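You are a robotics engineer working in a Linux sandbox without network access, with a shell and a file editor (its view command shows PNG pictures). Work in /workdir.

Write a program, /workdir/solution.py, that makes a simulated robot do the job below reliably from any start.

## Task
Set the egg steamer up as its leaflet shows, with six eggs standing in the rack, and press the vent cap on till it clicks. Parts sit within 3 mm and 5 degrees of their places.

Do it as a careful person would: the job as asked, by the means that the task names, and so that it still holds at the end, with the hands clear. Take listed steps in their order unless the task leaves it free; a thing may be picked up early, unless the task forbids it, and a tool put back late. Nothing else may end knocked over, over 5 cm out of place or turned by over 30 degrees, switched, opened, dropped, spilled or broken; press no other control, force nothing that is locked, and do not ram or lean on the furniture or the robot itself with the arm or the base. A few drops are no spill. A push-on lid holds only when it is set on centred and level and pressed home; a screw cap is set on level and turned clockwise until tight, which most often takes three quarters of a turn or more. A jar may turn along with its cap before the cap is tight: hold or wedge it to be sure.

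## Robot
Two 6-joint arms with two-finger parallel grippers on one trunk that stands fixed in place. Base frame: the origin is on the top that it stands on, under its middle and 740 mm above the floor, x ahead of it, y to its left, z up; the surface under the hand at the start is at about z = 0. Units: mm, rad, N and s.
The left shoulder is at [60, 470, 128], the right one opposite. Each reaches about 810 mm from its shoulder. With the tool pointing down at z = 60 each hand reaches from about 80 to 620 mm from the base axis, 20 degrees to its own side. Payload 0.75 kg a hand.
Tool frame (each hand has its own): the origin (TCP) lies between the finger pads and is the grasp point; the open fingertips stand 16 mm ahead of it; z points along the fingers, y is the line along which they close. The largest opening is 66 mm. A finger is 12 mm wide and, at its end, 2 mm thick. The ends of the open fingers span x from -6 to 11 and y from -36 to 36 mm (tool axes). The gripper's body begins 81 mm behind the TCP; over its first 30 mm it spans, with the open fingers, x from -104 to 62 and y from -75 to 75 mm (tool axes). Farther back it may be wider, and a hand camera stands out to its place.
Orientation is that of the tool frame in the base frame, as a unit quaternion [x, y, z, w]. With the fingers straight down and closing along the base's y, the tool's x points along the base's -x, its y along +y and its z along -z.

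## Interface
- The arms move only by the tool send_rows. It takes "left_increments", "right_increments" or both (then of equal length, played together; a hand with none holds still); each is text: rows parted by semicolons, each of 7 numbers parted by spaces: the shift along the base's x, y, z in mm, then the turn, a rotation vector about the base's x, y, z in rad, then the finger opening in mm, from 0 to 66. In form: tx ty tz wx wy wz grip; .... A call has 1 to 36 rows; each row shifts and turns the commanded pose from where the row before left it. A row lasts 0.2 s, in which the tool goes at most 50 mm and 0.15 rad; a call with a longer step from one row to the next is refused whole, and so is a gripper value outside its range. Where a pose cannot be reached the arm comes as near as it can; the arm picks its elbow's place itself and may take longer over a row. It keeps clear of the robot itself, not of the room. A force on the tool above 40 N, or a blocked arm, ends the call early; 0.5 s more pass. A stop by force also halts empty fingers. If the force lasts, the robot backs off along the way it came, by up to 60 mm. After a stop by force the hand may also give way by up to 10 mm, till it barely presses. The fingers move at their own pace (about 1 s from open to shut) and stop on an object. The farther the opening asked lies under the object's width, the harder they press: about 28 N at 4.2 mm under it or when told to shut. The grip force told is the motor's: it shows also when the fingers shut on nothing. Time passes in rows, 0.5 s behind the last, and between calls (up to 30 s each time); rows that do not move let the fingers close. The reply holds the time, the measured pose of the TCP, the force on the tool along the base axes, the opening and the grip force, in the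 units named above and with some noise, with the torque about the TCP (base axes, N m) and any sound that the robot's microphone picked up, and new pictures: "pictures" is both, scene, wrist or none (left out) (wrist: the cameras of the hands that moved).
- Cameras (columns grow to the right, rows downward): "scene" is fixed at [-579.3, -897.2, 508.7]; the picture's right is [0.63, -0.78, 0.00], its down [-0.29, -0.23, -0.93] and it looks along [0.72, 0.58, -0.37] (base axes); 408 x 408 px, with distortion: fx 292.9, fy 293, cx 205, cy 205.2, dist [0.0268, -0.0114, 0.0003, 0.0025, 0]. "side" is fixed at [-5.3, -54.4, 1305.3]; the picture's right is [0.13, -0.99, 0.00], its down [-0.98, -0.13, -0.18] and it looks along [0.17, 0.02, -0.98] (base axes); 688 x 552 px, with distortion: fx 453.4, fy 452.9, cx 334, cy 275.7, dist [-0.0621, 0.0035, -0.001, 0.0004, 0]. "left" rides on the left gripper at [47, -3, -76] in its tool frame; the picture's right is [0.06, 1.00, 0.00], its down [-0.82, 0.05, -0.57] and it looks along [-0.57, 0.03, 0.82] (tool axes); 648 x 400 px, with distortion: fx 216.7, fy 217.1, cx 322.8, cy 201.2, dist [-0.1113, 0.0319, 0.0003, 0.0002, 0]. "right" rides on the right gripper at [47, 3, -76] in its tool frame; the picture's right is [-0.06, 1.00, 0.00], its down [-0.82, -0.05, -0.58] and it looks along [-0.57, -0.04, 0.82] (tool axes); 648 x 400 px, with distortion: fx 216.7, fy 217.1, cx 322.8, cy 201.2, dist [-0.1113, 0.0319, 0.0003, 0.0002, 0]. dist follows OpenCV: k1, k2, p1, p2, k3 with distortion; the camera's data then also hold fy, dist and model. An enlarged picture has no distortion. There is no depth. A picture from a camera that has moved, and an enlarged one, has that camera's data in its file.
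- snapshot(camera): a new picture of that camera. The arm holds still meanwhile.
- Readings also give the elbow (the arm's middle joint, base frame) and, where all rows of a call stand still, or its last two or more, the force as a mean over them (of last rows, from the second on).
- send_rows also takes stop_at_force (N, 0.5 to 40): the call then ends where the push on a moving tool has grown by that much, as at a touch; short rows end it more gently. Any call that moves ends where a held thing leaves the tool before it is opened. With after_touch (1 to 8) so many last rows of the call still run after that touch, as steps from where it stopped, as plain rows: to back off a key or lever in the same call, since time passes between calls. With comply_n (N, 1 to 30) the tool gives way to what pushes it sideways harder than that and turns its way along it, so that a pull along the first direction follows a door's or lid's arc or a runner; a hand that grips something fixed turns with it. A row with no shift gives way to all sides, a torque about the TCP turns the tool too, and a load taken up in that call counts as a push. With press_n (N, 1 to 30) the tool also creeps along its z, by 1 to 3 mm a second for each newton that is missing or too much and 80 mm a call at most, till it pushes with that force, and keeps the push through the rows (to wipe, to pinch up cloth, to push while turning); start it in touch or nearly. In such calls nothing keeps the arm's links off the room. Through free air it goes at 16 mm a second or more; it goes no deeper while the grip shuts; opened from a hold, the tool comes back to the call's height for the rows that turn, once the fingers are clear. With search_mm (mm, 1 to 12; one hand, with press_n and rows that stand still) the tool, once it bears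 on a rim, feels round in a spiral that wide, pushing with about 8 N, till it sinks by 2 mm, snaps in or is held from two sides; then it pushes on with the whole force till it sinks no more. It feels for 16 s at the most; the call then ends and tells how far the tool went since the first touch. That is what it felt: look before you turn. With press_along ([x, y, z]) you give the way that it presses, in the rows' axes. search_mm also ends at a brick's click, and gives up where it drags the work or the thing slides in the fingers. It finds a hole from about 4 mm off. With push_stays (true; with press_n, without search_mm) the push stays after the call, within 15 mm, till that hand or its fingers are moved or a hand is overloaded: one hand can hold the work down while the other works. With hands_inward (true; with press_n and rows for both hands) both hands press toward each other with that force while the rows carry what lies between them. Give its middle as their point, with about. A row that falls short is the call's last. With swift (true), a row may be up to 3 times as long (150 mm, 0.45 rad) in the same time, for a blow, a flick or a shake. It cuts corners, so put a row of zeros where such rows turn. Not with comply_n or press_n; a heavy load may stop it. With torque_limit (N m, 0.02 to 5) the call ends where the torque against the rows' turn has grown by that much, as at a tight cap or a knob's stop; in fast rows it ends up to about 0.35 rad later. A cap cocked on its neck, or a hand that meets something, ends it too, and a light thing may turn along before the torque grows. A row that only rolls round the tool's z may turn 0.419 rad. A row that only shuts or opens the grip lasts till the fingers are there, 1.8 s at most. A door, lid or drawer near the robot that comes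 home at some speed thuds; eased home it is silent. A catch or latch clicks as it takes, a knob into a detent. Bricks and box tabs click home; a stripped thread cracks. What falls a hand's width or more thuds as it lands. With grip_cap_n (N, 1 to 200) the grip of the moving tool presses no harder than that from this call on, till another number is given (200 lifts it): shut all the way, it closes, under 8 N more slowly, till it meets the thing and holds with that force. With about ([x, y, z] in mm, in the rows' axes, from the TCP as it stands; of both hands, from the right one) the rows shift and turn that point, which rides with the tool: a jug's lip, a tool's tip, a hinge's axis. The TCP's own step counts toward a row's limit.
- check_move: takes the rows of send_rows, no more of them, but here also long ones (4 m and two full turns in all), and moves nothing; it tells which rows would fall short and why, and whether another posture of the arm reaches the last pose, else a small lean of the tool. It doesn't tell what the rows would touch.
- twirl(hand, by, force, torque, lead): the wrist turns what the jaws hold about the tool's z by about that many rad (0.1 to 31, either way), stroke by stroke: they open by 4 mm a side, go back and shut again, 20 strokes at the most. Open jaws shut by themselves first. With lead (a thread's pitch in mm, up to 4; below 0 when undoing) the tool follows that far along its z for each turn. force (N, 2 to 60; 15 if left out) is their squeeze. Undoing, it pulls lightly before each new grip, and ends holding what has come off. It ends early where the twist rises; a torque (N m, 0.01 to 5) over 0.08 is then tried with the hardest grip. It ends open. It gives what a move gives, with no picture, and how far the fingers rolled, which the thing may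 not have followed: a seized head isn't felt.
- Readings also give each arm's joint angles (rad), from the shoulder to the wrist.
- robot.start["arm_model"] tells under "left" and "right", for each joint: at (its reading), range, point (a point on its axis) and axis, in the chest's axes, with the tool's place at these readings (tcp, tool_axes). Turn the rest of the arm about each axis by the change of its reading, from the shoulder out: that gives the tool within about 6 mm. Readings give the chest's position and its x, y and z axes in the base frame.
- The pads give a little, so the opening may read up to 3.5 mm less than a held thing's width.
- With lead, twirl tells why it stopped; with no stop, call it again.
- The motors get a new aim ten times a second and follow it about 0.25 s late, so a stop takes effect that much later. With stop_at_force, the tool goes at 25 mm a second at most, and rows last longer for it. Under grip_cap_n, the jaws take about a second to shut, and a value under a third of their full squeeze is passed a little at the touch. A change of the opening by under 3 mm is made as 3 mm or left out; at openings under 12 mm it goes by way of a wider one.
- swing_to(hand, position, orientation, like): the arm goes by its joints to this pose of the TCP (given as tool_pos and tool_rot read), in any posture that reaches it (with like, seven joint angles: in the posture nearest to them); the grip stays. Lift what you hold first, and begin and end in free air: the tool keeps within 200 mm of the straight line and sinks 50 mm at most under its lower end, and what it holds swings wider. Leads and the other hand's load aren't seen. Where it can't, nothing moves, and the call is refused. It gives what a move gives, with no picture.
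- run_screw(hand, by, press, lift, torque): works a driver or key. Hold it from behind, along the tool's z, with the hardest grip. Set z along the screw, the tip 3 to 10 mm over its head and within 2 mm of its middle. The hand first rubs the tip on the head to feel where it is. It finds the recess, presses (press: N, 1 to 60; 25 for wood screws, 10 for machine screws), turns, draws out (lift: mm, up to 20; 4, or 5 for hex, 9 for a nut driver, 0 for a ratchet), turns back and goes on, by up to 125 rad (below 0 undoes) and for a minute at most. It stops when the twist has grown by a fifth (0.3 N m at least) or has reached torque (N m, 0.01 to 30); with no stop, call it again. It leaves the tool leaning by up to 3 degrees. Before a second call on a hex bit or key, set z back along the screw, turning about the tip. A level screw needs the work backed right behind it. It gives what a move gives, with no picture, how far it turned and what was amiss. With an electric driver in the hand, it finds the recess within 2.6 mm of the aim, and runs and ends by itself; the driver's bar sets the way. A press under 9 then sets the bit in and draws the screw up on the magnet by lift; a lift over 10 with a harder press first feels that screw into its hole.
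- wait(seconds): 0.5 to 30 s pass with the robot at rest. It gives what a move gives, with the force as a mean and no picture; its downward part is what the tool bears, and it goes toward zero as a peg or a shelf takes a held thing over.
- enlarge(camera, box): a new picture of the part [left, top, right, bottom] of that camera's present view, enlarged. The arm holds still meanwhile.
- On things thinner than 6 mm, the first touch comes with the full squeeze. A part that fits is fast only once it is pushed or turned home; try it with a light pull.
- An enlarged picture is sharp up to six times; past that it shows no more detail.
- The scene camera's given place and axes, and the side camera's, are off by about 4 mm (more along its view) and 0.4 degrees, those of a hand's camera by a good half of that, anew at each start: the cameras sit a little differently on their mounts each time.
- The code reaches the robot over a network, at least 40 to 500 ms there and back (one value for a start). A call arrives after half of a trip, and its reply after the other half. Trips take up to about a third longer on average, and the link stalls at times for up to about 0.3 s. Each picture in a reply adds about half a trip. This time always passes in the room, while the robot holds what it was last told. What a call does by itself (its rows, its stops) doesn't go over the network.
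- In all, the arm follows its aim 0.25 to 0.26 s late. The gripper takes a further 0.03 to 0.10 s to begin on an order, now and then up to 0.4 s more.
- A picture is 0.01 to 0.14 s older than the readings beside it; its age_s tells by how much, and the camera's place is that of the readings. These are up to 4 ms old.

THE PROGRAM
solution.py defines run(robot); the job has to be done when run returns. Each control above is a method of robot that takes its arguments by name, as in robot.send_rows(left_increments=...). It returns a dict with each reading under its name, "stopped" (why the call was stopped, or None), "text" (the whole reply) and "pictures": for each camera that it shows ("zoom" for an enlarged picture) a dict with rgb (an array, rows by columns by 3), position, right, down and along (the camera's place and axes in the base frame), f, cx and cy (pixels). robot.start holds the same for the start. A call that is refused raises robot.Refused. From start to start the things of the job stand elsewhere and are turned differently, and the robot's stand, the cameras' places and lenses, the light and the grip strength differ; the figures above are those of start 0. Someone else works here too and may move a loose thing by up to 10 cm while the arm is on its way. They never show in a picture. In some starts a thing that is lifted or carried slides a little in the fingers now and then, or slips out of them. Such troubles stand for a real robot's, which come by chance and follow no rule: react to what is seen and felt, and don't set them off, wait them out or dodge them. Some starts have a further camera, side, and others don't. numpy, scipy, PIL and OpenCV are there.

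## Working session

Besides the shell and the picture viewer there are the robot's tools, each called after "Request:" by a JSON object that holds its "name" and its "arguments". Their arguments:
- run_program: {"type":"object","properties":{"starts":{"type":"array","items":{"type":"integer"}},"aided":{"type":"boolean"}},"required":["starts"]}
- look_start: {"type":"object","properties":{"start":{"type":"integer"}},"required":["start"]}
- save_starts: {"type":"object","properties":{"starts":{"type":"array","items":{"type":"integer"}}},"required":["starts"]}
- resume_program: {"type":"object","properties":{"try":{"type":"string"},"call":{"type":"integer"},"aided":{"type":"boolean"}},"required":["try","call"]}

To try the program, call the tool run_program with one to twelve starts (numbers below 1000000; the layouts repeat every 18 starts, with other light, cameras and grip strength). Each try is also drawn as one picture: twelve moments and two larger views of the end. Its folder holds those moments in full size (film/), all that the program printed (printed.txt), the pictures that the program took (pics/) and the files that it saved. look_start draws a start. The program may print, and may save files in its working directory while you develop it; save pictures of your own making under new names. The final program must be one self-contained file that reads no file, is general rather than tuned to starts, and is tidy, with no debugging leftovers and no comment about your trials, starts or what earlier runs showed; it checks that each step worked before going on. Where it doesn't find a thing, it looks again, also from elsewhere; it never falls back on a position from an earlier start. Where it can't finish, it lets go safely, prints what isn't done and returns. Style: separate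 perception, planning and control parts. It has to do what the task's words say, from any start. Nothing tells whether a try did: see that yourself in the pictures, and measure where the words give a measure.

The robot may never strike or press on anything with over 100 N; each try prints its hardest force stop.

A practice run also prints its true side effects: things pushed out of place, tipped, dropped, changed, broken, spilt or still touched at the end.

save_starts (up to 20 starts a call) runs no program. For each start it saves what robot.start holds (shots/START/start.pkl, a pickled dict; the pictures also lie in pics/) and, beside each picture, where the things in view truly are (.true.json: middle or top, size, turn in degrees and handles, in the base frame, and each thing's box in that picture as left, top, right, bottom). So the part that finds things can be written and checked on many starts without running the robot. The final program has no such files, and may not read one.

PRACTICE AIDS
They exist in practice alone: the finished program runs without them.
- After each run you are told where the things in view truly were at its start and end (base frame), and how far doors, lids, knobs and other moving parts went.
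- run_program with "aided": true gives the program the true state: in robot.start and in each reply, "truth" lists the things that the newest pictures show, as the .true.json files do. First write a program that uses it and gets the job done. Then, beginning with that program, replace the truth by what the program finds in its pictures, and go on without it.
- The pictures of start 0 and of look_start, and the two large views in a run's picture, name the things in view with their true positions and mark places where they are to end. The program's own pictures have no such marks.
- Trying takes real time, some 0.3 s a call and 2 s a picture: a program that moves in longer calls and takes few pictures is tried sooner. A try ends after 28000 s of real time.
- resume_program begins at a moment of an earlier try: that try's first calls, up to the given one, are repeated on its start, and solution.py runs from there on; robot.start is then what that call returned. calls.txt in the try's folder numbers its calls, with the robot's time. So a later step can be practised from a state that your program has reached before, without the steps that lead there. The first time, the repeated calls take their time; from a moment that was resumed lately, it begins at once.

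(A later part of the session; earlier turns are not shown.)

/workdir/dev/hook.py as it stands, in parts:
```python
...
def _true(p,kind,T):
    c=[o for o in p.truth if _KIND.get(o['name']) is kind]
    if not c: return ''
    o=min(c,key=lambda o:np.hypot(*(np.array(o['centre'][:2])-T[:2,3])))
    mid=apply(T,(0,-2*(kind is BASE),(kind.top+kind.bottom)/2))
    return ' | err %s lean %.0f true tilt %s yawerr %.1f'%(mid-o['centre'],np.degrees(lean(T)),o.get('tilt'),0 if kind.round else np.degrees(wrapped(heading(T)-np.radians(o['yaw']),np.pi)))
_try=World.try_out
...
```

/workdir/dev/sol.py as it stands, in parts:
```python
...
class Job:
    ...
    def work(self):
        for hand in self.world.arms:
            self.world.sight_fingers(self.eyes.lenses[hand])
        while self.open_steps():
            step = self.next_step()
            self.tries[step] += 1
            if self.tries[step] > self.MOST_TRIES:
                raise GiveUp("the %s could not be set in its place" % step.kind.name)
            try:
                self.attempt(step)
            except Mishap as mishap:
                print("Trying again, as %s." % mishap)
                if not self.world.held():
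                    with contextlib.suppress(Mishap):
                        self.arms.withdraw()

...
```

```bash
cd /workdir; for s in 11 10; do echo == $s; grep -E "PLAN egg \[|DROP|Trying|OFF|STANCE|ADJUST|sighting.* egg 0\.[5-9]" runs/035_start$s/dev.txt | awk -F'|' '$1>70' | sed -E 's/ +/ /g; s/\[ /[/g; s/Trying again, as/TA/; s/true tilt/tt/; s/yawerr.*//; s/\| *[0-9]+ / /; s/\.( |\])/\1/g' | cut -c1-120; done
```

```text
== 11
 91 PLAN egg [40 280 27] left cost 4.6 tilt 0.00 
 101 DROP egg row 21 of 43 [186 124 61] None
 101 TA the test let go.
 111 sighting #109 egg 0.95 [169 157 26] lean 0 | err [-6.3 -0.3 0 ] lean 0 tt 0 
 111 PLAN egg [169 157 26] left cost 3.8 tilt 0.00 
 134 STANCE seated [184 -66 60] | err [-6.8 0.6 0 ] lean 1 tt 1 
 134 PLAN egg [385 392 28] left cost 10.3 tilt 0.20 
 144 DROP egg row 12 of 44 [344 206 43] None
 144 TA the test let go.
 154 sighting #154 egg 0.85 [367 254 26] lean 0 | err [-6.6 -1 0 ] lean 0 tt 0 
 154 PLAN egg [367 254 26] left cost 7.8 tilt 0.20 
 180 STANCE seated [236 -89 60] | err [-7.7 0.8 -0.5] lean 2 tt 2 
 180 PLAN egg [326 389 28] left cost 7.4 tilt 0.00 
 191 DROP egg row 17 of 39 [230 145 48] None
 191 TA the test let go.
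 200 sighting #199 egg 0.82 [247 145 22] lean 95 | err [-6.2 -0.4 0.3] lean 95 tt 95 
 200 PLAN egg [264 446 28] left cost 6.9 tilt 0.00 
 225 STANCE seated [208 -11 59] | err [-7.5 -0.1 -0.1] lean 0 tt 0 
 225 PLAN egg [323 448 28] left cost 5.0 tilt 0.00 
 237 DROP egg row 29 of 62 [324 181 44] None
 237 TA the test let go.
 247 sighting #246 egg 0.94 [324 208 26] lean 0 | err [-6.8 0 0 ] lean 0 tt 0 
 247 PLAN egg [324 208 26] left cost 4.5 tilt 0.00 
 270 STANCE seated [260 -35 59] | err [-7.1 0.4 -0.3] lean 2 tt 2 
 270 PLAN egg [499 426 26] left cost 3.7 tilt 0.00 
 300 STANCE seated [231 42 60] | err [-7.7 0.8 -0.4] lean 4 tt 4 
 300 PLAN egg [246 146 23] left cost 38.7 tilt 0.10 RELAY [200 250 22]
 306 STANCE loose [247 146 21] | err [-6.5 0.1 -0.2] lean 95 tt 95 
 306 TA the egg was not plainly standing where it was seen.
 307 PLAN egg [247 146 21] left cost 39.3 tilt 0.15 RELAY [200 250 22]
 325 PLAN egg [200 250 22] left cost 27.0 tilt 0.38 
 331 STANCE loose [194 256 21] | err [-5.4 -0.4 0 ] lean 98 tt 99 
 331 TA the egg was not plainly standing where it was seen.
 332 PLAN egg [194 256 21] left cost 70.1 tilt 0.12 RELAY [175 275 22]
 352 PLAN egg [175 275 22] left cost 27.0 tilt 0.38 
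 358 STANCE loose [170 284 22] | err [-5.5 -0.6 -0.5] lean 105 tt 104 
 358 TA the egg was not plainly standing where it was seen.
 359 PLAN egg [170 284 22] left cost 103.9 tilt 0.23 RELAY [175 275 22]
 376 PLAN egg [175 275 22] left cost 27.0 tilt 0.38 
 382 STANCE loose [167 289 23] | err [-6.1 0.1 -0.1] lean 110 tt 109 
 382 TA the egg was not plainly standing where it was seen.
 383 PLAN egg [167 289 23] left cost 137.6 tilt 0.33 RELAY [175 275 22]
 405 PLAN egg [175 275 22] left cost 27.0 tilt 0.38 
 411 STANCE loose [170 286 22] | err [-5.4 -0 -0.3] lean 105 tt 104 
 411 TA the egg was not plainly standing where it was seen.
== 10
 73 PLAN egg [290 385 30] left cost 7.2 tilt 0.00 
 84 DROP egg row 30 of 37 [183 -17 86] None
 84 TA the test let go.
 94 sighting #92 egg 0.82 [182 -20 66] lean 85 | err [0.7 -0.6 3.8] lean 85 tt 73 
 94 PLAN egg [182 -20 64] right cost 33.1 tilt 0.52 
 107 STANCE loose [183 -19 61] | err [1.4 0.7 0 ] lean 74 tt 73 
 107 TA the egg was not plainly standing where it was seen.
 108 PLAN egg [183 -19 61] right cost 26.1 tilt 0.49 
 131 STANCE seated [184 -19 60] | err [2.1 -0.4 0.6] lean 1 tt 1 
 138 PLAN egg [293 444 30] left cost 7.5 tilt 0.00 
 150 DROP egg row 21 of 41 [241 129 69] None
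 150 TA the test let go.
 159 sighting #158 egg 0.96 [240 162 26] lean 0 | err [2.2 -0.1 0 ] lean 0 tt 0 
 159 PLAN egg [240 162 26] left cost 4.0 tilt 0.00 
 182 STANCE seated [243 -23 59] | err [2 -0.1 -0.4] lean 1 tt 1 
 189 PLAN egg [352 442 29] left cost 5.0 tilt 0.00 
 199 DROP egg row 32 of 39 [300 -26 92] None
 199 TA the test let go.
 210 sighting #207 egg 0.82 [304 31 66] lean 74 | err [1.5 -0.3 3.4] lean 74 tt 73 
 210 sighting #209 egg 0.58 [686 -246 66] lean 74 | err [388 -275.6 3.4] lean 74 tt 73 
 216 PLAN egg [176 393 26] left cost 8.3 tilt 0.20 
 242 STANCE seated [301 -25 60] | err [1.8 -0.1 -0.2] lean 1 tt 1 
 244 PLAN egg [415 522 27] left cost 4.8 tilt 0.00 
 255 DROP egg row 29 of 50 [245 205 42] None
 255 TA the test let go.
 265 sighting #263 egg 0.82 [236 223 22] lean 105 | err [3.4 -0.8 -1.1] lean 105 tt 107 
 265 PLAN egg [304 31 63] left cost 29.4 tilt 0.37 
 271 STANCE loose [304 32 62] | err [2.6 0 0.7] lean 73 tt 72 
 271 TA the egg was not plainly standing where it was seen.
 272 PLAN egg [304 32 62] left cost 38.9 tilt 0.03 RELAY [300 150 22]
 291 PLAN egg [99 328 23] left cost 23.8 tilt 0.74 
 298 STANCE loose [100 329 22] | err [1.8 -0.5 0.4] lean 77 tt 76 
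 298 TA the egg was not plainly standing where it was seen.
 301 PLAN egg [100 329 22] left cost 23.9 tilt 0.74 
 325 STANCE seated [304 33 60] | err [2.5 0 0.1] lean 0 tt 1 
 325 PLAN egg [300 150 22] left cost 28.4 tilt 0.38 
 331 STANCE loose [297 158 22] | err [3.2 -0 0.5] lean 96 tt 96 
 331 TA the egg was not plainly standing where it was seen.
 332 PLAN egg [236 223 23] left cost 40.0 tilt 0.27 RELAY [275 250 22]
 338 STANCE loose [235 223 22] | err [2.7 -0.6 -0.3] lean 107 tt 107 
 338 TA the egg was not plainly standing where it was seen.
 339 PLAN egg [235 223 22] left cost 40.4 tilt 0.29 RELAY [275 250 22]
 357 PLAN egg [275 250 22] left cost 27.1 tilt 0.38 
 363 STANCE loose [270 262 22] | err [1.7 0.1 0.5] lean 98 tt 99 
 363 TA the egg was not plainly standing where it was seen.
 364 PLAN egg [297 158 22] left cost 69.5 tilt 0.08 RELAY [300 150 22]
 381 PLAN egg [300 150 22] left cost 26.3 tilt 0.38 
 387 STANCE loose [295 159 22] | err [2.4 -0.2 -0.8] lean 106 tt 106 
 387 TA the egg was not plainly standing where it was seen.
 388 PLAN egg [270 262 22] left cost 70.6 tilt 0.14 RELAY [275 250 22]
 405 PLAN egg [275 250 22] left cost 27.1 tilt 0.38 
 411 STANCE loose [269 256 22] | err [3.3 -0.5 0.5] lean 99 tt 99 
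 411 TA the egg was not plainly standing where it was seen.
 412 PLAN egg [269 256 22] left cost 102.1 tilt 0.13 RELAY [275 250 22]
 430 PLAN egg [275 250 22] left cost 27.1 tilt 0.38 
 436 STANCE loose [270 255 22] | err [2.7 -0.5 -0.2] lean 92 tt 92 
 436 TA the egg was not plainly standing where it was seen.
 437 PLAN egg [270 255 22] left cost 36.1 tilt 0.70 
 463 STANCE seated [187 40 60] | err [2.4 -0.1 -0.4] lean 1 tt 1 
 463 PLAN egg [295 159 22] left cost 103.7 tilt 0.25 RELAY [300 175 22]
 481 PLAN egg [300 175 22] left cost 28.6 tilt 0.38 
 487 STANCE loose [294 186 22] | err [5.4 -1.3 -0.2] lean 93 tt 109 
 487 TA the egg was not plainly standing where it was seen.
 488 PLAN egg [294 186 22] left cost 36.4 tilt 0.85 
 497 TA the egg cannot be set down as it is held.
 508 sighting #506 egg 0.82 [287 207 22] lean 89 | err [1.9 -0.1 0.6] lean 89 tt 99 
 508 PLAN egg [287 207 22] left cost 34.7 tilt 0.62 
 514 STANCE loose [288 207 20] | err [3.2 -0.2 -1.4] lean 101 tt 99 
 514 TA the egg was not plainly standing where it was seen.
 515 PLAN egg [288 207 20] left cost 38.5 tilt 0.16 RELAY [300 250 22]
 533 PLAN egg [300 250 22] left cost 29.1 tilt 0.38 
 539 STANCE loose [287 260 17] | err [2.1 -0.1 -3.6] lean 45 tt 104 
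 539 TA the egg was not plainly standing where it was seen.
```

```bash
cd /workdir; for s in 1 6; do echo == $s; grep -E "PLAN egg \[|DROP|Trying|OFF|STANCE|ADJUST|sighting.* egg 0\.[6-9]" runs/035_start$s/dev.txt | awk -F'|' '$1>60' | grep -v "test let\|plainly" | sed -E 's/ +/ /g; s/\[ /[/g; s/Trying again, as/TA/; s/true tilt/tt/; s/yawerr.*//; s/\| *[0-9]+ / /; s/\.( |\])/\1/g; s/\| err \[[^]]*\]//' | cut -c1-100 | awk '{printf "%s; ", $0} END {print ""}'; done; W=200 dev/lg 035_start10 481 487 "narrow|STANCE"; W=200 dev/lg 035_start10 533 539 "narrow|STANCE"; grep -B12 "out of reach" runs/035_start6/dev.txt | cut -c1-200 | head -30
```

```text
== 1
 69 PLAN egg [36 164 26] left cost 3.2 tilt 0.00 ;  79 DROP egg row 6 of 32 [131 174 43] None;  88 sighting #87 egg 0.86 [132 203 22] lean 88  lean 88 tt 97 ;  88 PLAN egg [113 297 26] left cost 3.3 tilt 0.00 ;  127 STANCE seated [206 -41 60]  lean 1 tt 1 ;  127 ADJUST egg rack [1.5 0.4 42.9];  139 PLAN egg [345 395 29] left cost 5.3 tilt 0.00 ;  149 DROP egg row 17 of 43 [319 164 44] None;  167 sighting #164 egg 0.83 [124 207 65] lean 106  lean 106 tt 97 ;  167 sighting #165 egg 0.65 [317 202 58] lean 0  lean 0 tt 0 ;  167 PLAN egg [404 400 30] left cost 4.7 tilt 0.00 ;  194 STANCE seated [265 -44 59]  lean 0 tt 0 ;  194 PLAN egg [282 448 29] left cost 7.4 tilt 0.00 ;  204 DROP egg row 26 of 46 [227 168 60] None;  215 sighting #214 egg 0.87 [309 139 22] lean 86  lean 86 tt 83 ;  215 sighting #212 egg 0.84 [214 170 22] lean 94  lean 94 tt 93 ;  215 PLAN egg [132 203 22] left cost 32.3 tilt 0.78 ;  221 STANCE loose [132 202 21]  lean 98 tt 97 ;  222 PLAN egg [132 202 21] left cost 36.2 tilt 0.76 ;  249 STANCE seated [208 16 59]  lean 1 tt 0 ;  249 PLAN egg [548 411 25] left cost 6.3 tilt 0.00 ;  259 DROP egg row 19 of 49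 [394 214 42] None;  270 sighting #269 egg 0.85 [398 205 22] lean 90  lean 90 tt 93 ;  270 PLAN egg [398 205 22] left cost 33.9 tilt 0.86 ;  276 STANCE loose [399 206 21]  lean 94 tt 93 ;  277 PLAN egg [399 206 21] left cost 33.1 tilt 0.84 ;  302 STANCE seated [267 14 60]  lean 5 tt 4 ;  302 PLAN egg [123 207 64] left cost 37.6 tilt 0.92 ;  308 STANCE loose [122 207 79]  lean 46 tt 93 ;  309 PLAN egg [122 207 79] left cost 13.3 tilt 0.40 ;  311 TA the egg is not where it was seen.;  318 sighting #316 egg 0.83 [213 171 22] lean 96  lean 96 tt 93 ;  318 PLAN egg [213 171 22] left cost 37.6 tilt 0.70 ;  324 STANCE loose [213 169 22]  lean 94 tt 93 ;  325 PLAN egg [213 169 22] left cost 38.7 tilt 0.05 RELAY [150 275 22];  344 PLAN egg [150 275 22] left cost 26.6 tilt 0.38 ;  351 STANCE loose [143 282 20]  lean 100 tt 99 ;  352 PLAN egg [143 282 20] left cost 70.4 tilt 0.14 RELAY [125 275 22];  371 PLAN egg [125 275 22] left cost 26.8 tilt 0.38 ;  378 STANCE loose [120 285 22]  lean 105 tt 105 ;  379 PLAN egg [120 285 22] left cost 104.1 tilt 0.25 RELAY [100 275 22];  400 PLAN egg [100 275 22] left cost 27.0 tilt 0.38 ;  407 STANCE loose [102 290 25]  lean 69 tt 109 ;  408 PLAN egg [102 290 25] left cost 21.2 tilt 0.60 ;  428 OFF egg [0.7 0.8 3.1] [1 5.1] lean 5.3 yaw 0.0;  428 TA the egg is not in its place.;  429 ADJUST egg rack [1.3 -0.8 43.3];  443 PLAN egg [268 73 61] left cost 5.5 tilt 0.09 ;  449 STANCE loose [267 73 60]  lean 18 tt 171 ;  450 PLAN egg [267 73 60] left cost 8.4 tilt 0.12 ;  473 STANCE seated [208 75 61]  lean 10 tt 173 ;  473 OFF egg [1.8 1.6 2.5] [2.4 6.2] lean 10.0 yaw 0.0;  473 TA the egg is not in its place.;  474 PLAN egg [208 75 61] left cost 6.4 tilt 0.17 ;  493 OFF egg [-2.2 -0.1 4.8] [2.3 5.8] lean 2.7 yaw 0.0;  493 TA the egg is not in its place.;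  494 ADJUST egg rack [3.3 0 43.3];  508 PLAN egg [209 74 63] left cost 4.7 tilt 0.05 ;  514 STANCE loose [208 73 58]  lean 10 tt 168 ;  515 PLAN egg [208 73 58] left cost 9.7 tilt 0.17 ;  545 STANCE seated [209 76 59]  lean 7 tt 172 ;  545 OFF egg [-0.1 0.1 1.1] [0.2 4 ] lean 7.6 yaw 0.0;  545 TA the egg is not in its place.;  546 ADJUST egg rack [2.9 0.7 43.5];  561 PLAN egg [209 76 59] left cost 7.5 tilt 0.13 ;  585 STANCE seated [209 75 58]  lean 8 tt 172 ;  585 ADJUST egg rack [2.2 0.7 43.4]; 
== 6
 73 PLAN egg [197 400 27] left cost 4.1 tilt 0.00 ;  79 TA the left hand was out of reach.;  84 PLAN egg [196 401 25] left cost 4.4 tilt 0.00 ;  95 DROP egg row 27 of 36 [201 -25 99] None;  105 sighting #103 egg 0.84 [209 21 58] lean 0  lean 0 tt 11 ;  105 PLAN egg [209 21 63] left cost 4.1 tilt 0.00 ;  111 STANCE loose [208 21 59]  lean 10 tt 11 ;  112 PLAN egg [208 21 59] left cost 7.0 tilt 0.18 ;  136 STANCE seated [200 -37 59]  lean 1 tt 1 ;  136 PLAN egg [290 402 31] left cost 6.0 tilt 0.00 ;  147 DROP egg row 30 of 39 [266 -30 90] None;  157 sighting #155 egg 0.86 [257 -41 65] lean 99  lean 99 tt 96 ;  157 PLAN egg [257 -41 64] right cost 37.5 tilt 0.93 ;  170 STANCE loose [257 -42 64]  lean 96 tt 96 ;  171 PLAN egg [257 -42 64] right cost 33.2 tilt 0.88 ;  205 STANCE seated [257 -46 60]  lean 1 tt 2 ;  205 PLAN egg [287 460 31] left cost 7.1 tilt 0.00 ;  218 DROP egg row 19 of 39 [216 174 63] None;  228 sighting #226 egg 0.83 [199 172 22] lean 121  lean 121 tt 120 ;  228 PLAN egg [349 405 31] left cost 6.4 tilt 0.00 ;  255 STANCE seated [207 21 60]  lean 1 tt 1 ;  255 PLAN egg [405 466 31] left cost 5.2 tilt 0.00 ;  266 DROP egg row 32 of 41 [263 13 108] None;  276 sighting #274 egg 0.79 [288 7 65] lean 110  lean 110 tt 108 ;  276 PLAN egg [288 7 70] left cost 42.7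 tilt 0.34 RELAY [300 225 22];  282 STANCE loose [287 7 69]  lean 109 tt 108 ;  283 PLAN egg [287 7 69] left cost 41.7 tilt 0.31 RELAY [300 225 22];  306 PLAN egg [588 347 27] left cost 8.3 tilt 0.00 ;  333 STANCE seated [264 15 59]  lean 1 tt 1 ;  333 PLAN egg [300 225 22] left cost 26.4 tilt 0.38 ;  339 STANCE loose [292 235 22]  lean 104 tt 105 ;  340 PLAN egg [199 173 25] left cost 49.6 tilt 0.52 RELAY [200 275 22];  346 STANCE loose [198 173 23]  lean 117 tt 120 ;  347 PLAN egg [198 173 23] left cost 47.8 tilt 0.52 RELAY [200 275 22];  366 PLAN egg [200 275 22] left cost 26.7 tilt 0.38 ;  373 STANCE loose [194 282 21]  lean 97 tt 98 ;  374 PLAN egg [194 282 21] left cost 69.8 tilt 0.10 RELAY [200 275 22];  396 PLAN egg [200 275 22] left cost 26.7 tilt 0.38 ;  403 STANCE loose [196 278 21]  lean 92 tt 92 ;  404 PLAN egg [292 235 22] left cost 71.3 tilt 0.22 RELAY [300 225 22];  425 PLAN egg [300 225 22] left cost 26.7 tilt 0.38 ;  431 STANCE loose [291 237 20]  lean 95 tt 108 ;  432 PLAN egg [291 237 20] left cost 36.5 tilt 0.74 ;  459 STANCE seated [271 74 59]  lean 6 tt 6 ;  459 OFF egg [0.6 0.9 1.1] [1.1 3.5] lean 6.6 yaw 0.0;  459 TA the egg is not in its place.;  460 PLAN egg [271 74 59] left cost 6.5 tilt 0.11 ;  485 STANCE seated [270 76 58]  lean 3 tt 3 ;  485 ADJUST egg rack [1.9 2 43.3];  502 PLAN egg [196 278 21] left cost 101.3 tilt 0.06 RELAY [200 275 22];  526 PLAN egg [200 275 22] left cost 26.9 tilt 0.38 ;  533 STANCE loose [191 280 20]  lean 99 tt 99 ;  534 PLAN egg [191 280 20] left cost 134.2 tilt 0.13 RELAY [200 275 22];  555 PLAN egg [200 275 22] left cost 26.9 tilt 0.38 ;  562 STANCE loose [195 279 20]  lean 92 tt 93 ;  563 PLAN egg [195 279 20] left cost 166.2 tilt 0.12 RELAY [200 275 22];  585 PLAN egg [200 275 22] left cost 26.9 tilt 0.38 ;  592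 STANCE loose [197 284 21]  lean 99 tt 99 ; 
 485 narrow #485 0.91/92@110 0.62/44@-4 0.60/110@157 0.55/39@15 0.54/70@60 0.54/61@89 0.53/111@-109
 487 narrow #487 1.37/93@112 1.27/102@137 0.99/119@-106
 487 STANCE loose [294 186 22] | err [5.4 -1.3 -0.2] lean 93 tt 109 ye 0.0
 537 narrow #537 0.72/81@123 0.70/103@-65 0.68/66@124 0.64/46@-5 0.63/120@176 0.63/37@39 0.63/44@-8
 539 narrow #539 1.11/45@-13 1.10/28@-72 1.09/46@-8 1.04/121@178
 539 STANCE loose [287 260 17] | err [2.1 -0.1 -3.6] lean 45 tt 104 ye 0.0
  67| 160          -> egg rack  | err [-0.1  2.6 -0.1] lean 0 true tilt 0 yawerr -0.5
  67| 160  SEATED egg rack [0.1 0.1 0.1] [0.2 0.2] lean 0.1 yaw 0.1
  69| 160     guard 0 [200.  398.9  34.9] tilt 0.00 head 150 every row is in reach
  71| 160     guard 0 [199.5 398.3  34.9] tilt 0.00 head 135 every row is in reach
  73| 160     guard 0 [200.4 400.4  34.9] tilt 0.00 head 180 every row is in reach
  73| 160  PLAN egg [197. 400.  27.] left cost 4.1 tilt 0.00 
  75| 168       #75 left egg wide sc 0.97 wk 0.93 seen 1.00 [-1.   0.7 -1.2] [-0.  -0.1 -0. ]
  75| 168       #75 left egg sc 0.97 wk 0.93 seen 1.00 [-1.   0.8 -1.2] [-0.1 -0.  -0. ]
  75| 168          -> egg  | err [-0.4  3.   0.2] lean 0 true tilt 0 yawerr 0.0
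  76| 169       fingers (60,) 59.5 0.1
  78| 172       #78 left egg sc 0.95 wk 0.89 seen 1.00 [-0.1  0.1 -0.4] [-0. -0.  0.]
  78| 172          -> egg  | err [-0.6  3.1 -0. ] lean 0 true tilt 0 yawerr 0.0
  79| 174    REPLY None {'left hand out of reach, approached as far as the arm can': "row 4 (row 4: the arm would meet the robot's body; short by 3.0 mm and 0.0 rad)"} [0.4, 1.1, 4.4] [0.2, 0.7, 0.1]
  79| 174 Trying again, as the left hand was out of reach.
```

```bash
cd /workdir; wc -l src/*; cat src/60_job.py
```

```text
   121 src/00_geometry.py
   298 src/10_models.py
   199 src/20_fitting.py
   132 src/22_finding.py
   315 src/25_world.py
   249 src/30_eyes.py
   523 src/40_planning.py
   162 src/50_control.py
   460 src/60_job.py
  2459 total
# =============================================================================
# The job
# =============================================================================

class GiveUp(Exception):
    """The job cannot be finished."""


@dataclass(frozen=True)
class Step:
    """One part to be set on another, at a spot in that one's frame."""
    kind: Kind
    support: Kind
    spot: tuple
    tolerance: tuple = (1.9, 2.2)   # sideways and up: a part farther off is set again


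STEPS = (
    Step(DISH, BASE, (0, 0, 21.3), (3.0, 4.5)),
    Step(RACK, BASE, (0, 0, 43.0), (0.9, 2.2)),     # the collar has to fit round it
    *(Step(EGG, RACK, (*hole, 15.6), (2.4, 5.0)) for hole in RACK_HOLES),
    Step(COLLAR, BASE, (0, 0, 43.0), (1.9, 1.8)),
    Step(TIER, COLLAR, (0, 0, 53.3), (1.9, 4.0)),
    *(Step(CUP, TIER, (*hole, 3.8), (2.2, 2.4)) for hole in TIER_HOLES),
    Step(LID, TIER, (0, 0, 11.0), (1.9, 2.6)),
    Step(CAP, LID, (0, 0, 53.6)),
)


class Arms:
    """Lets one hand at a time, `hand`, work over the table while the other is parked."""

    def __init__(self, hands, world, planner):
        self.hands, self.world, self.planner = hands, world, planner
        self.out = list(self.hands.values())
        self.hand = self.out[0]

    def travel(self, goal):
        self.hand.follow(self.planner.route(self.hand.name, goal), 30 if self.world.held() else 44)

    def view(self, point, height, yaw=0.0, tilt=0.0):
        self.travel(self.planner.viewpoint(self.hand.name, point, height, yaw, tilt))

    def withdraw(self):
        """Rise from among the parts with empty fingers, and let them open on the next move."""
        tool = self.hand.arm.tool()
        self.hand.straight(self.planner.raised(self.hand.name, tool, 45), 12)
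        self.hand.opening = 66.0

    def park(self, but=None):
        for hand in [hand for hand in self.out if hand.name != but]:
            self.hand = hand
            self.travel(self.planner.parking(hand.name))
            self.out.remove(hand)

    def use(self, name):
        self.park(but=name)
        self.hand = self.hands[name]
        self.out = [self.hand]
        return self.hand


class Search:
    """Looks round for parts, from the likeliest place to everywhere."""

    SCORES = (0.55, 0.45)       # what counts as found, in the first round and in the last
    STEAMER_SCORES = (0.48, 0.38)

    def __init__(self, world, eyes, planner, arms):
        self.world, self.eyes, self.planner, self.arms = world, eyes, planner, arms
        self.lead = None        # where something was last seen
        self.calibrated = set()

    def _view(self, hand, point, height, yaw=0.0, tilt=0.0):
        self.arms.use(hand)
        self.arms.view(point, height, yaw, tilt)
        picture = self.eyes.snapshot(hand)
        self.eyes.take_bearings(picture)
        return picture

    def _pictures(self, height, lead=None):
        """One set of pictures after the other, which in the end cover the table."""
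        if lead is not None:
            yield [self._view(self.arms.hand.name, lead * (1, 1, 0), 300 + height)]
        self.arms.park()
        yield self.eyes.overview()
        for hand, point in self.planner.scan_points(np.zeros(3) if lead is None else lead):
            yield [self._view(hand, point, 370)]

    def calibrate(self, hand):
        """Learn an arm's errors, once, by looking at the large parts from several postures."""
        if hand in self.calibrated:
            return
        side = np.sign(self.world.arms[hand].linkage.shoulder[1])
        large = [thing.pose()[:3, 3] for thing in self.world.things if not thing.kind.round]
        middle = np.mean(large, 0) * (1, 1, 0) + (0, 130 * side, 0)
        for height, yaw, tilt in ((340, 0.0, 0.35), (300, 1.1 * side, 0.1), (290, -0.9 * side, 0.2)):
            self.eyes.discover_stand([self._view(hand, middle, height, yaw, tilt)])
        self.calibrated.add(hand)

    def survey(self):
        """Look until every part has been seen or the whole table has been looked at."""
        for pictures in self._pictures(0):
            self.eyes.discover(pictures, self.SCORES[0])
            if all(len(self.world.all_of(kind)) == kind.count for kind in PARTS):
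                return

    def loose(self, kind, height=0.0):
        """The loose parts of a kind; missing ones are looked for on the table and at `height`."""
        wanted = kind.count if self.lead is not None else len(self.world.seated(kind)) + 1
        for score in self.SCORES:
            pictures, self.lead = self._pictures(height, self.lead), None
            while len(self.world.all_of(kind)) < wanted and (batch := next(pictures, None)) is not None:
                self.eyes.discover(batch, score, {0.0, height})
        if not self.world.loose(kind):
            raise GiveUp("no %s was found" % kind.name)
        return self.world.loose(kind)

    def steamer(self):
        """Find the steamer again after it may have been moved."""
        lead = self.world.all_of(BASE)[0].pose()[:3, 3]
        if not any(self.eyes.rediscover_steamer(pictures, score)
                   for score in self.STEAMER_SCORES for pictures in self._pictures(100, lead)):
            raise GiveUp("the steamer was not found again")
        for seated, loose in itertools.product(self.world.steamer()[1:], self.world.things[:]):
            if loose in self.world.loose(seated.kind) and distance(loose.pose(), seated.pose()) < 15:
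                self.world.forget(loose)    # it was that seated part, seen after the move

    def stance(self, egg):
        """(pose, doubt) of an egg as it shows from two sides, or None if it does not show."""
        guesses, hand = self.eyes.possible_stances(egg), self.arms.hand.name
        for tool in self.planner.slanting_views(hand, egg.pose()[:3, 3]):
            self.arms.travel(tool)
            guesses = self.eyes.narrow_stances(self.eyes.look(hand, [egg]), egg, guesses) or guesses
        return guesses[0][1:] if guesses[0][0] else None

    def lose(self, thing):
        self.lead = thing.pose()[:3, 3]
        self.world.forget(thing)


class Job:
    """Works through the leaflet's steps, checking each and trying again where it failed."""

    MOST_TRIES = 9
    CAP_FORCE = 30.0
    EGG_LEAN = 0.08

    def __init__(self, robot):
        self.world = World(robot.start)
        self.eyes = Eyes(robot, self.world)
        hands = {name: Hand(robot, self.world, name) for name in self.world.arms}
        self.planner = Planner(self.world, self.eyes.clutter,
                               lambda name, *path: hands[name].may_follow(*path))
        self.arms = Arms(hands, self.world, self.planner)
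        self.search = Search(self.world, self.eyes, self.planner, self.arms)
        self.tries, self.placings = Counter(), Counter()
        self.off_place = set()      # seated parts that are to be slid into place
        self.studied = set()        # loose eggs that have been looked at from two sides
        self.surveyed = self.steamer_lost = self.clicked = False

    # ---- the state of the work

    def seat_of(self, step):
        spot = np.array(step.spot, float)
        if step.kind is COLLAR:     # midway in the groove between the base's wall and the rack
            spot[:2] = self.world.all_of(RACK)[0].local[:2, 3] / 2
        return Seat(self.world.all_of(step.support)[0], pose(origin=spot))

    def part_at(self, step):
        return next((thing for thing in self.world.seated(step.kind)
                     if distance(thing.local, pose(origin=step.spot)) < 15), None)

    def open_steps(self):
        return [step for step in STEPS if self.part_at(step) in (None, *self.off_place)]

    def next_step(self):
        """The first open step. Far places are filled first, so that no part is carried over its like."""
        first = self.open_steps()[0]
        loose = [thing.pose() for thing in self.world.loose(first.kind)]
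        if first.kind.count == 1 or not loose:
            return first
        middle = self.seat_of(first).support.pose()
        toward = (max(loose, key=lambda frame: distance(frame, middle)) - middle)[:2, 3]
        return min((step for step in self.open_steps() if step.kind is first.kind),
                   key=lambda step: self.seat_of(step).pose()[:2, 3] @ toward)

    def sits_well(self, thing, leeway):
        """Whether a part is in one of its places; more is allowed the oftener it has been set."""
        if thing.kind is CAP:
            return self.clicked
        return any((self.seat_of(step).misfit(thing) - 0.3 * max(0, self.placings[step] - 1)
                    < np.multiply(step.tolerance, leeway)).all()
                   for step in STEPS if step.kind is thing.kind)

    def judge(self, thing, leeway=1.0):
        """Mark a part that sits badly to be slid into place, or count it as loose again."""
        self.off_place.discard(thing)
        if self.sits_well(thing, leeway):
            return
        if thing.kind in SLIDING_GRIPS and distance(thing.local, pose()) < 8 and lean(thing.local) < 0.1:
            self.off_place.add(thing)
        else:
            self.world.restart(thing, thing.pose(), spread(1.5, 1, 0.01, 0.015))

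    # ---- looking

    def sight_steamer(self, picture):
        if not self.eyes.follow_steamer(picture):
            self.steamer_lost = True
            raise Mishap("the steamer is not where it was")

    def sight_load(self, thing, support=None):
        """Check that a part is still held, and measure it together with what it is to go on."""
        hand, grip = self.arms.hand, GRIPS[thing.kind]
        if not hand.holds(thing.kind):
            raise Mishap("the %s is no longer held" % thing.kind.name)
        picture = self.eyes.look(hand.name, [thing, support or thing])
        self.world.loosen(thing, grip.doubt(thing.local, 0.4, 0.2 * grip.play))
        self.eyes.update(picture, thing, grip.doubt(thing.local, 4, grip.slip, across=0.12), gain=0.15)
        if support:
            self.sight_steamer(picture)

    def study(self, egg, allowed_lean=-1.0):
        """Find out how an egg stands; if it leans more than is allowed, it is to be picked as it is."""
        stance = self.search.stance(egg)
        if stance and lean(stance[0]) > allowed_lean:
            self.world.restart(egg, *stance)
            self.studied.add(egg)
        elif not stance and not egg.support:
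            self.search.lose(egg)

    def inspect(self, step):
        """Look at the parts of the kind just set, and at what may have been pushed with them."""
        support, astray = self.seat_of(step).support, spread(6, 5, 0.08, 0.06)
        middle = support.pose()[:3, 3] + (step.spot[2] + step.kind.top) * UP
        unseen = self.world.seated(step.kind)
        for yaw in (0.0, 1.2):
            self.arms.view(middle, middle[2] + 165, yaw)
            picture = self.eyes.look(self.arms.hand.name, unseen + self.world.all_of(BASE))
            self.sight_steamer(picture)
            if step.kind in (CUP, CAP):
                self.eyes.update(picture, support, astray)
            unseen = [thing for thing in unseen if not self.eyes.update(picture, thing, astray)]
            if not unseen:
                break
        for thing in self.world.seated(step.kind):
            if thing in unseen and not self.clicked:
                self.search.lose(thing)
            else:
                self.judge(thing)
        if step.kind in (EGG, CUP, CAP):
            self.judge(support, leeway=1.6)
        if step.kind is EGG and self.part_at(step):
            self.study(self.part_at(step), self.EGG_LEAN + 0.02 * (self.placings[step] - 1))
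        if step in self.open_steps():
            if step.kind is COLLAR:
                self.judge(self.world.all_of(RACK)[0])
            raise Mishap("the %s is not in its place" % step.kind.name)

    # ---- picking and placing

    def sight_loose(self, thing, first):
        """Look closely at a part that is about to be picked."""
        picture = self.eyes.look(self.arms.hand.name, [thing])
        if first and thing.kind is EGG and thing not in self.studied:
            if not self.eyes.stands_upright(picture, thing):
                self.study(thing)
                raise Mishap("the egg was not plainly standing where it was seen")
        if not self.eyes.confirm(picture, thing, first):
            self.search.lose(thing)
            raise Mishap("the %s is not where it was seen" % thing.kind.name)

    def pick(self, thing, plan):
        hand, grip = self.arms.hand, GRIPS[thing.kind]
        self.arms.travel(self.planner.hover(hand.name, thing.pose() @ plan.grasp))
        self.sight_loose(thing, first=True)
        hand.set_fingers(grip.approach)
        tool = thing.pose() @ plan.grasp
        height = thing.points()[:, 2].max() + 6 - apply(tool, FINGERTIP)[2]
        hand.straight(self.planner.raised(hand.name, tool, height), 20)
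        self.sight_loose(thing, first=False)
        self.planner.bad_grasps.append(tool)
        hand.settle(thing.pose() @ plan.grasp, 1.2, 1.5, tries=3)
        hand.set_fingers(0, grip.force)
        self.studied.discard(thing)
        if not hand.holds(thing.kind):
            hand.set_fingers(grip.approach)
            raise Mishap("the fingers did not close on the %s as they should" % thing.kind.name)
        self.planner.bad_grasps.pop()
        local = grip.hanging(hand.arm.tool(), thing.pose())
        self.world.restart(thing, local, grip.doubt(local, 1.5, grip.play), holder=hand.arm)
        hand.straight(shifted(hand.arm.tool(), (15 if thing.kind.round else 35) * UP), 10)
        self.sight_load(thing)

    def carry(self, thing, seats):
        """Bring the held part over one of the seats; returns that, and the height for letting go."""
        hand = self.arms.hand
        for _ in range(3):
            held_as, chosen = thing.local, self.planner.setting_down(hand.name, thing, seats)
            if not chosen:
                raise Mishap("the %s cannot be set down as it is held" % thing.kind.name)
            seat, drop = chosen
            goal = shifted(seat.pose() @ inverse(held_as), drop * UP)
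            low_way = thing.kind.round and self.planner.low_route(hand.name, thing, shifted(goal, 24 * UP))
            if low_way:
                hand.follow(low_way, 16)
            else:
                self.arms.travel(self.planner.raised(hand.name, goal, 68))
            self.sight_load(thing, seat.support)
            if np.linalg.norm((thing.local - held_as)[:3, 3]) < 3.5 or not thing.kind.round:
                break
        return seat, drop

    def lower(self, thing, seats):
        """Bring the held part down to one of the seats, and return that seat."""
        hand = self.arms.hand
        seat, drop = self.carry(thing, seats)

        def goal(height):
            return shifted(seat.pose() @ inverse(thing.local), (drop + height) * UP)

        for _ in range(4):
            hand.straight(goal(16))
            self.sight_load(thing, seat.support)
            hand.settle(goal(0), 0.5, 1.3, tries=4, pace=8, point=thing.local[:3, 3])
            self.world.jostle()
            self.sight_load(thing, seat.support)
            if not seat.support or (seat.misfit(thing, drop) < (0.8, 2.0)).all():
                return seat
        if (seat.misfit(thing, drop) > (3.0, 6.0)).any():
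            raise Mishap("the %s could not be brought over its place" % thing.kind.name)
        return seat

    def release(self, thing, seat):
        self.arms.hand.set_fingers(GRIPS[thing.kind].release)
        self.let_lie(thing, seat)

    def let_lie(self, thing, seat):
        doubt = spread(1.5, 1, min(0.03, 1 / thing.kind.half_size[1]), 0.015)
        self.world.restart(thing, seat.local, doubt, support=seat.support)
        self.arms.withdraw()

    def put_aside(self, thing):
        """Free the hand after a mishap: put the part on the table, if it is still held."""
        hand = self.arms.hand
        self.steamer_lost = True    # it may have been pushed
        if hand.holds(thing.kind):
            spots = self.planner.free_spots(thing, {hand.name})
            if self.planner.setting_down(hand.name, thing, spots):
                self.release(thing, self.lower(thing, spots))
                return
            self.arms.travel(self.planner.laying_down(hand.name, thing, spots))
        self.search.lose(thing)
        hand.set_fingers(GRIPS[thing.kind].release)
        self.arms.withdraw()

    # ---- the steps

    def advance(self, step):
        """Bring a part to its place, or to where the other hand can take it there."""
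        seat = self.seat_of(step)
        things = self.search.loose(step.kind, seat.pose()[2, 3] + step.kind.bottom)
        nearest = min(things, key=lambda thing: distance(thing.pose(), seat.pose()))
        if distance(nearest.pose(), seat.pose()) < 2 * step.kind.radius + 10:
            things = [nearest]      # it is in the way of any other
        thing, plan = self.planner.next_move(things, seat, self.arms.hand.name)
        if not plan:
            self.search.lose(things[0])
            raise Mishap("no way was found to take the " + step.kind.name)
        self.search.calibrate(plan.hand)
        hand = self.arms.use(plan.hand)
        self.pick(thing, plan)
        seat = self.lower(thing, [plan.seat])
        if seat.support and step.kind is COLLAR:
            hand.bed_in(shifted(seat.pose() @ inverse(thing.local), -0.5 * UP))
        if seat.support and step.kind is CAP:
            self.clicked = hand.press(self.CAP_FORCE)
        self.release(thing, seat)
        if seat.support:
            self.placings[step] += 1
            self.inspect(step)
        else:
            self.planner.relays[thing] += 1

    def adjust(self, step):
        """Slide a part that lies a little off its place, without lifting it."""
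        thing, grip = self.part_at(step), SLIDING_GRIPS[step.kind]
        plan = self.planner.sliding(thing, self.seat_of(step), self.arms.hand.name)
        if plan:
            self.search.calibrate(plan.hand)
            hand = self.arms.use(plan.hand)
            self.arms.travel(self.planner.raised(hand.name, thing.pose() @ plan.grasp, 70))
            hand.set_fingers(grip.approach)
            self.sight_steamer(self.eyes.look(hand.name, self.world.steamer()))
            hand.settle(thing.pose() @ plan.grasp, 0.6, 1.5, tries=4, pace=10)
            try:
                hand.set_fingers(0, grip.force)
                goal = plan.seat.pose() @ plan.grasp
                hand.drag(shifted(goal, (hand.arm.tool() - goal)[2, 3] * UP))
                if step.kind is COLLAR:
                    hand.bed_in(shifted(goal, -0.5 * UP))
            finally:
                hand.set_fingers(grip.release)
            self.world.jostle()
            self.let_lie(thing, plan.seat)
        self.placings[step] += 1
        self.inspect(step)

    def attempt(self, step):
        """Do whatever is needed next on the way to a step."""
        if not self.surveyed:
            self.search.survey()
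            self.search.loose(BASE)
            self.surveyed = True
        if self.world.held():
            self.put_aside(self.world.held())
        if self.steamer_lost:
            self.search.steamer()
            self.steamer_lost = False
        if self.part_at(step):
            self.adjust(step)
        else:
            self.advance(step)

    def work(self):
        for hand in self.world.arms:
            self.world.sight_fingers(self.eyes.lenses[hand])
        while self.open_steps():
            step = self.next_step()
            self.tries[step] += 1
            if self.tries[step] > self.MOST_TRIES:
                raise GiveUp("the %s could not be set in its place" % step.kind.name)
            try:
                self.attempt(step)
            except Mishap as mishap:
                print("Trying again, as %s." % mishap)
                if not self.world.held():
                    with contextlib.suppress(Mishap):
                        self.arms.withdraw()

    def leave(self):
        """Put down whatever is held and take the hands away."""
        for _ in range(3):
            with contextlib.suppress(Mishap):
                if self.world.held():
                    self.put_aside(self.world.held())
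                self.arms.park()
                return


def run(robot):
    job = Job(robot)
    try:
        job.work()
        print("The steamer is set up and its vent cap has clicked.")
    except GiveUp as reason:
        missing = [step.kind.name for step in job.open_steps()]
        print("Stopped, as %s. Not done: %s." % (reason, ", ".join(missing)))
    job.leave()
```

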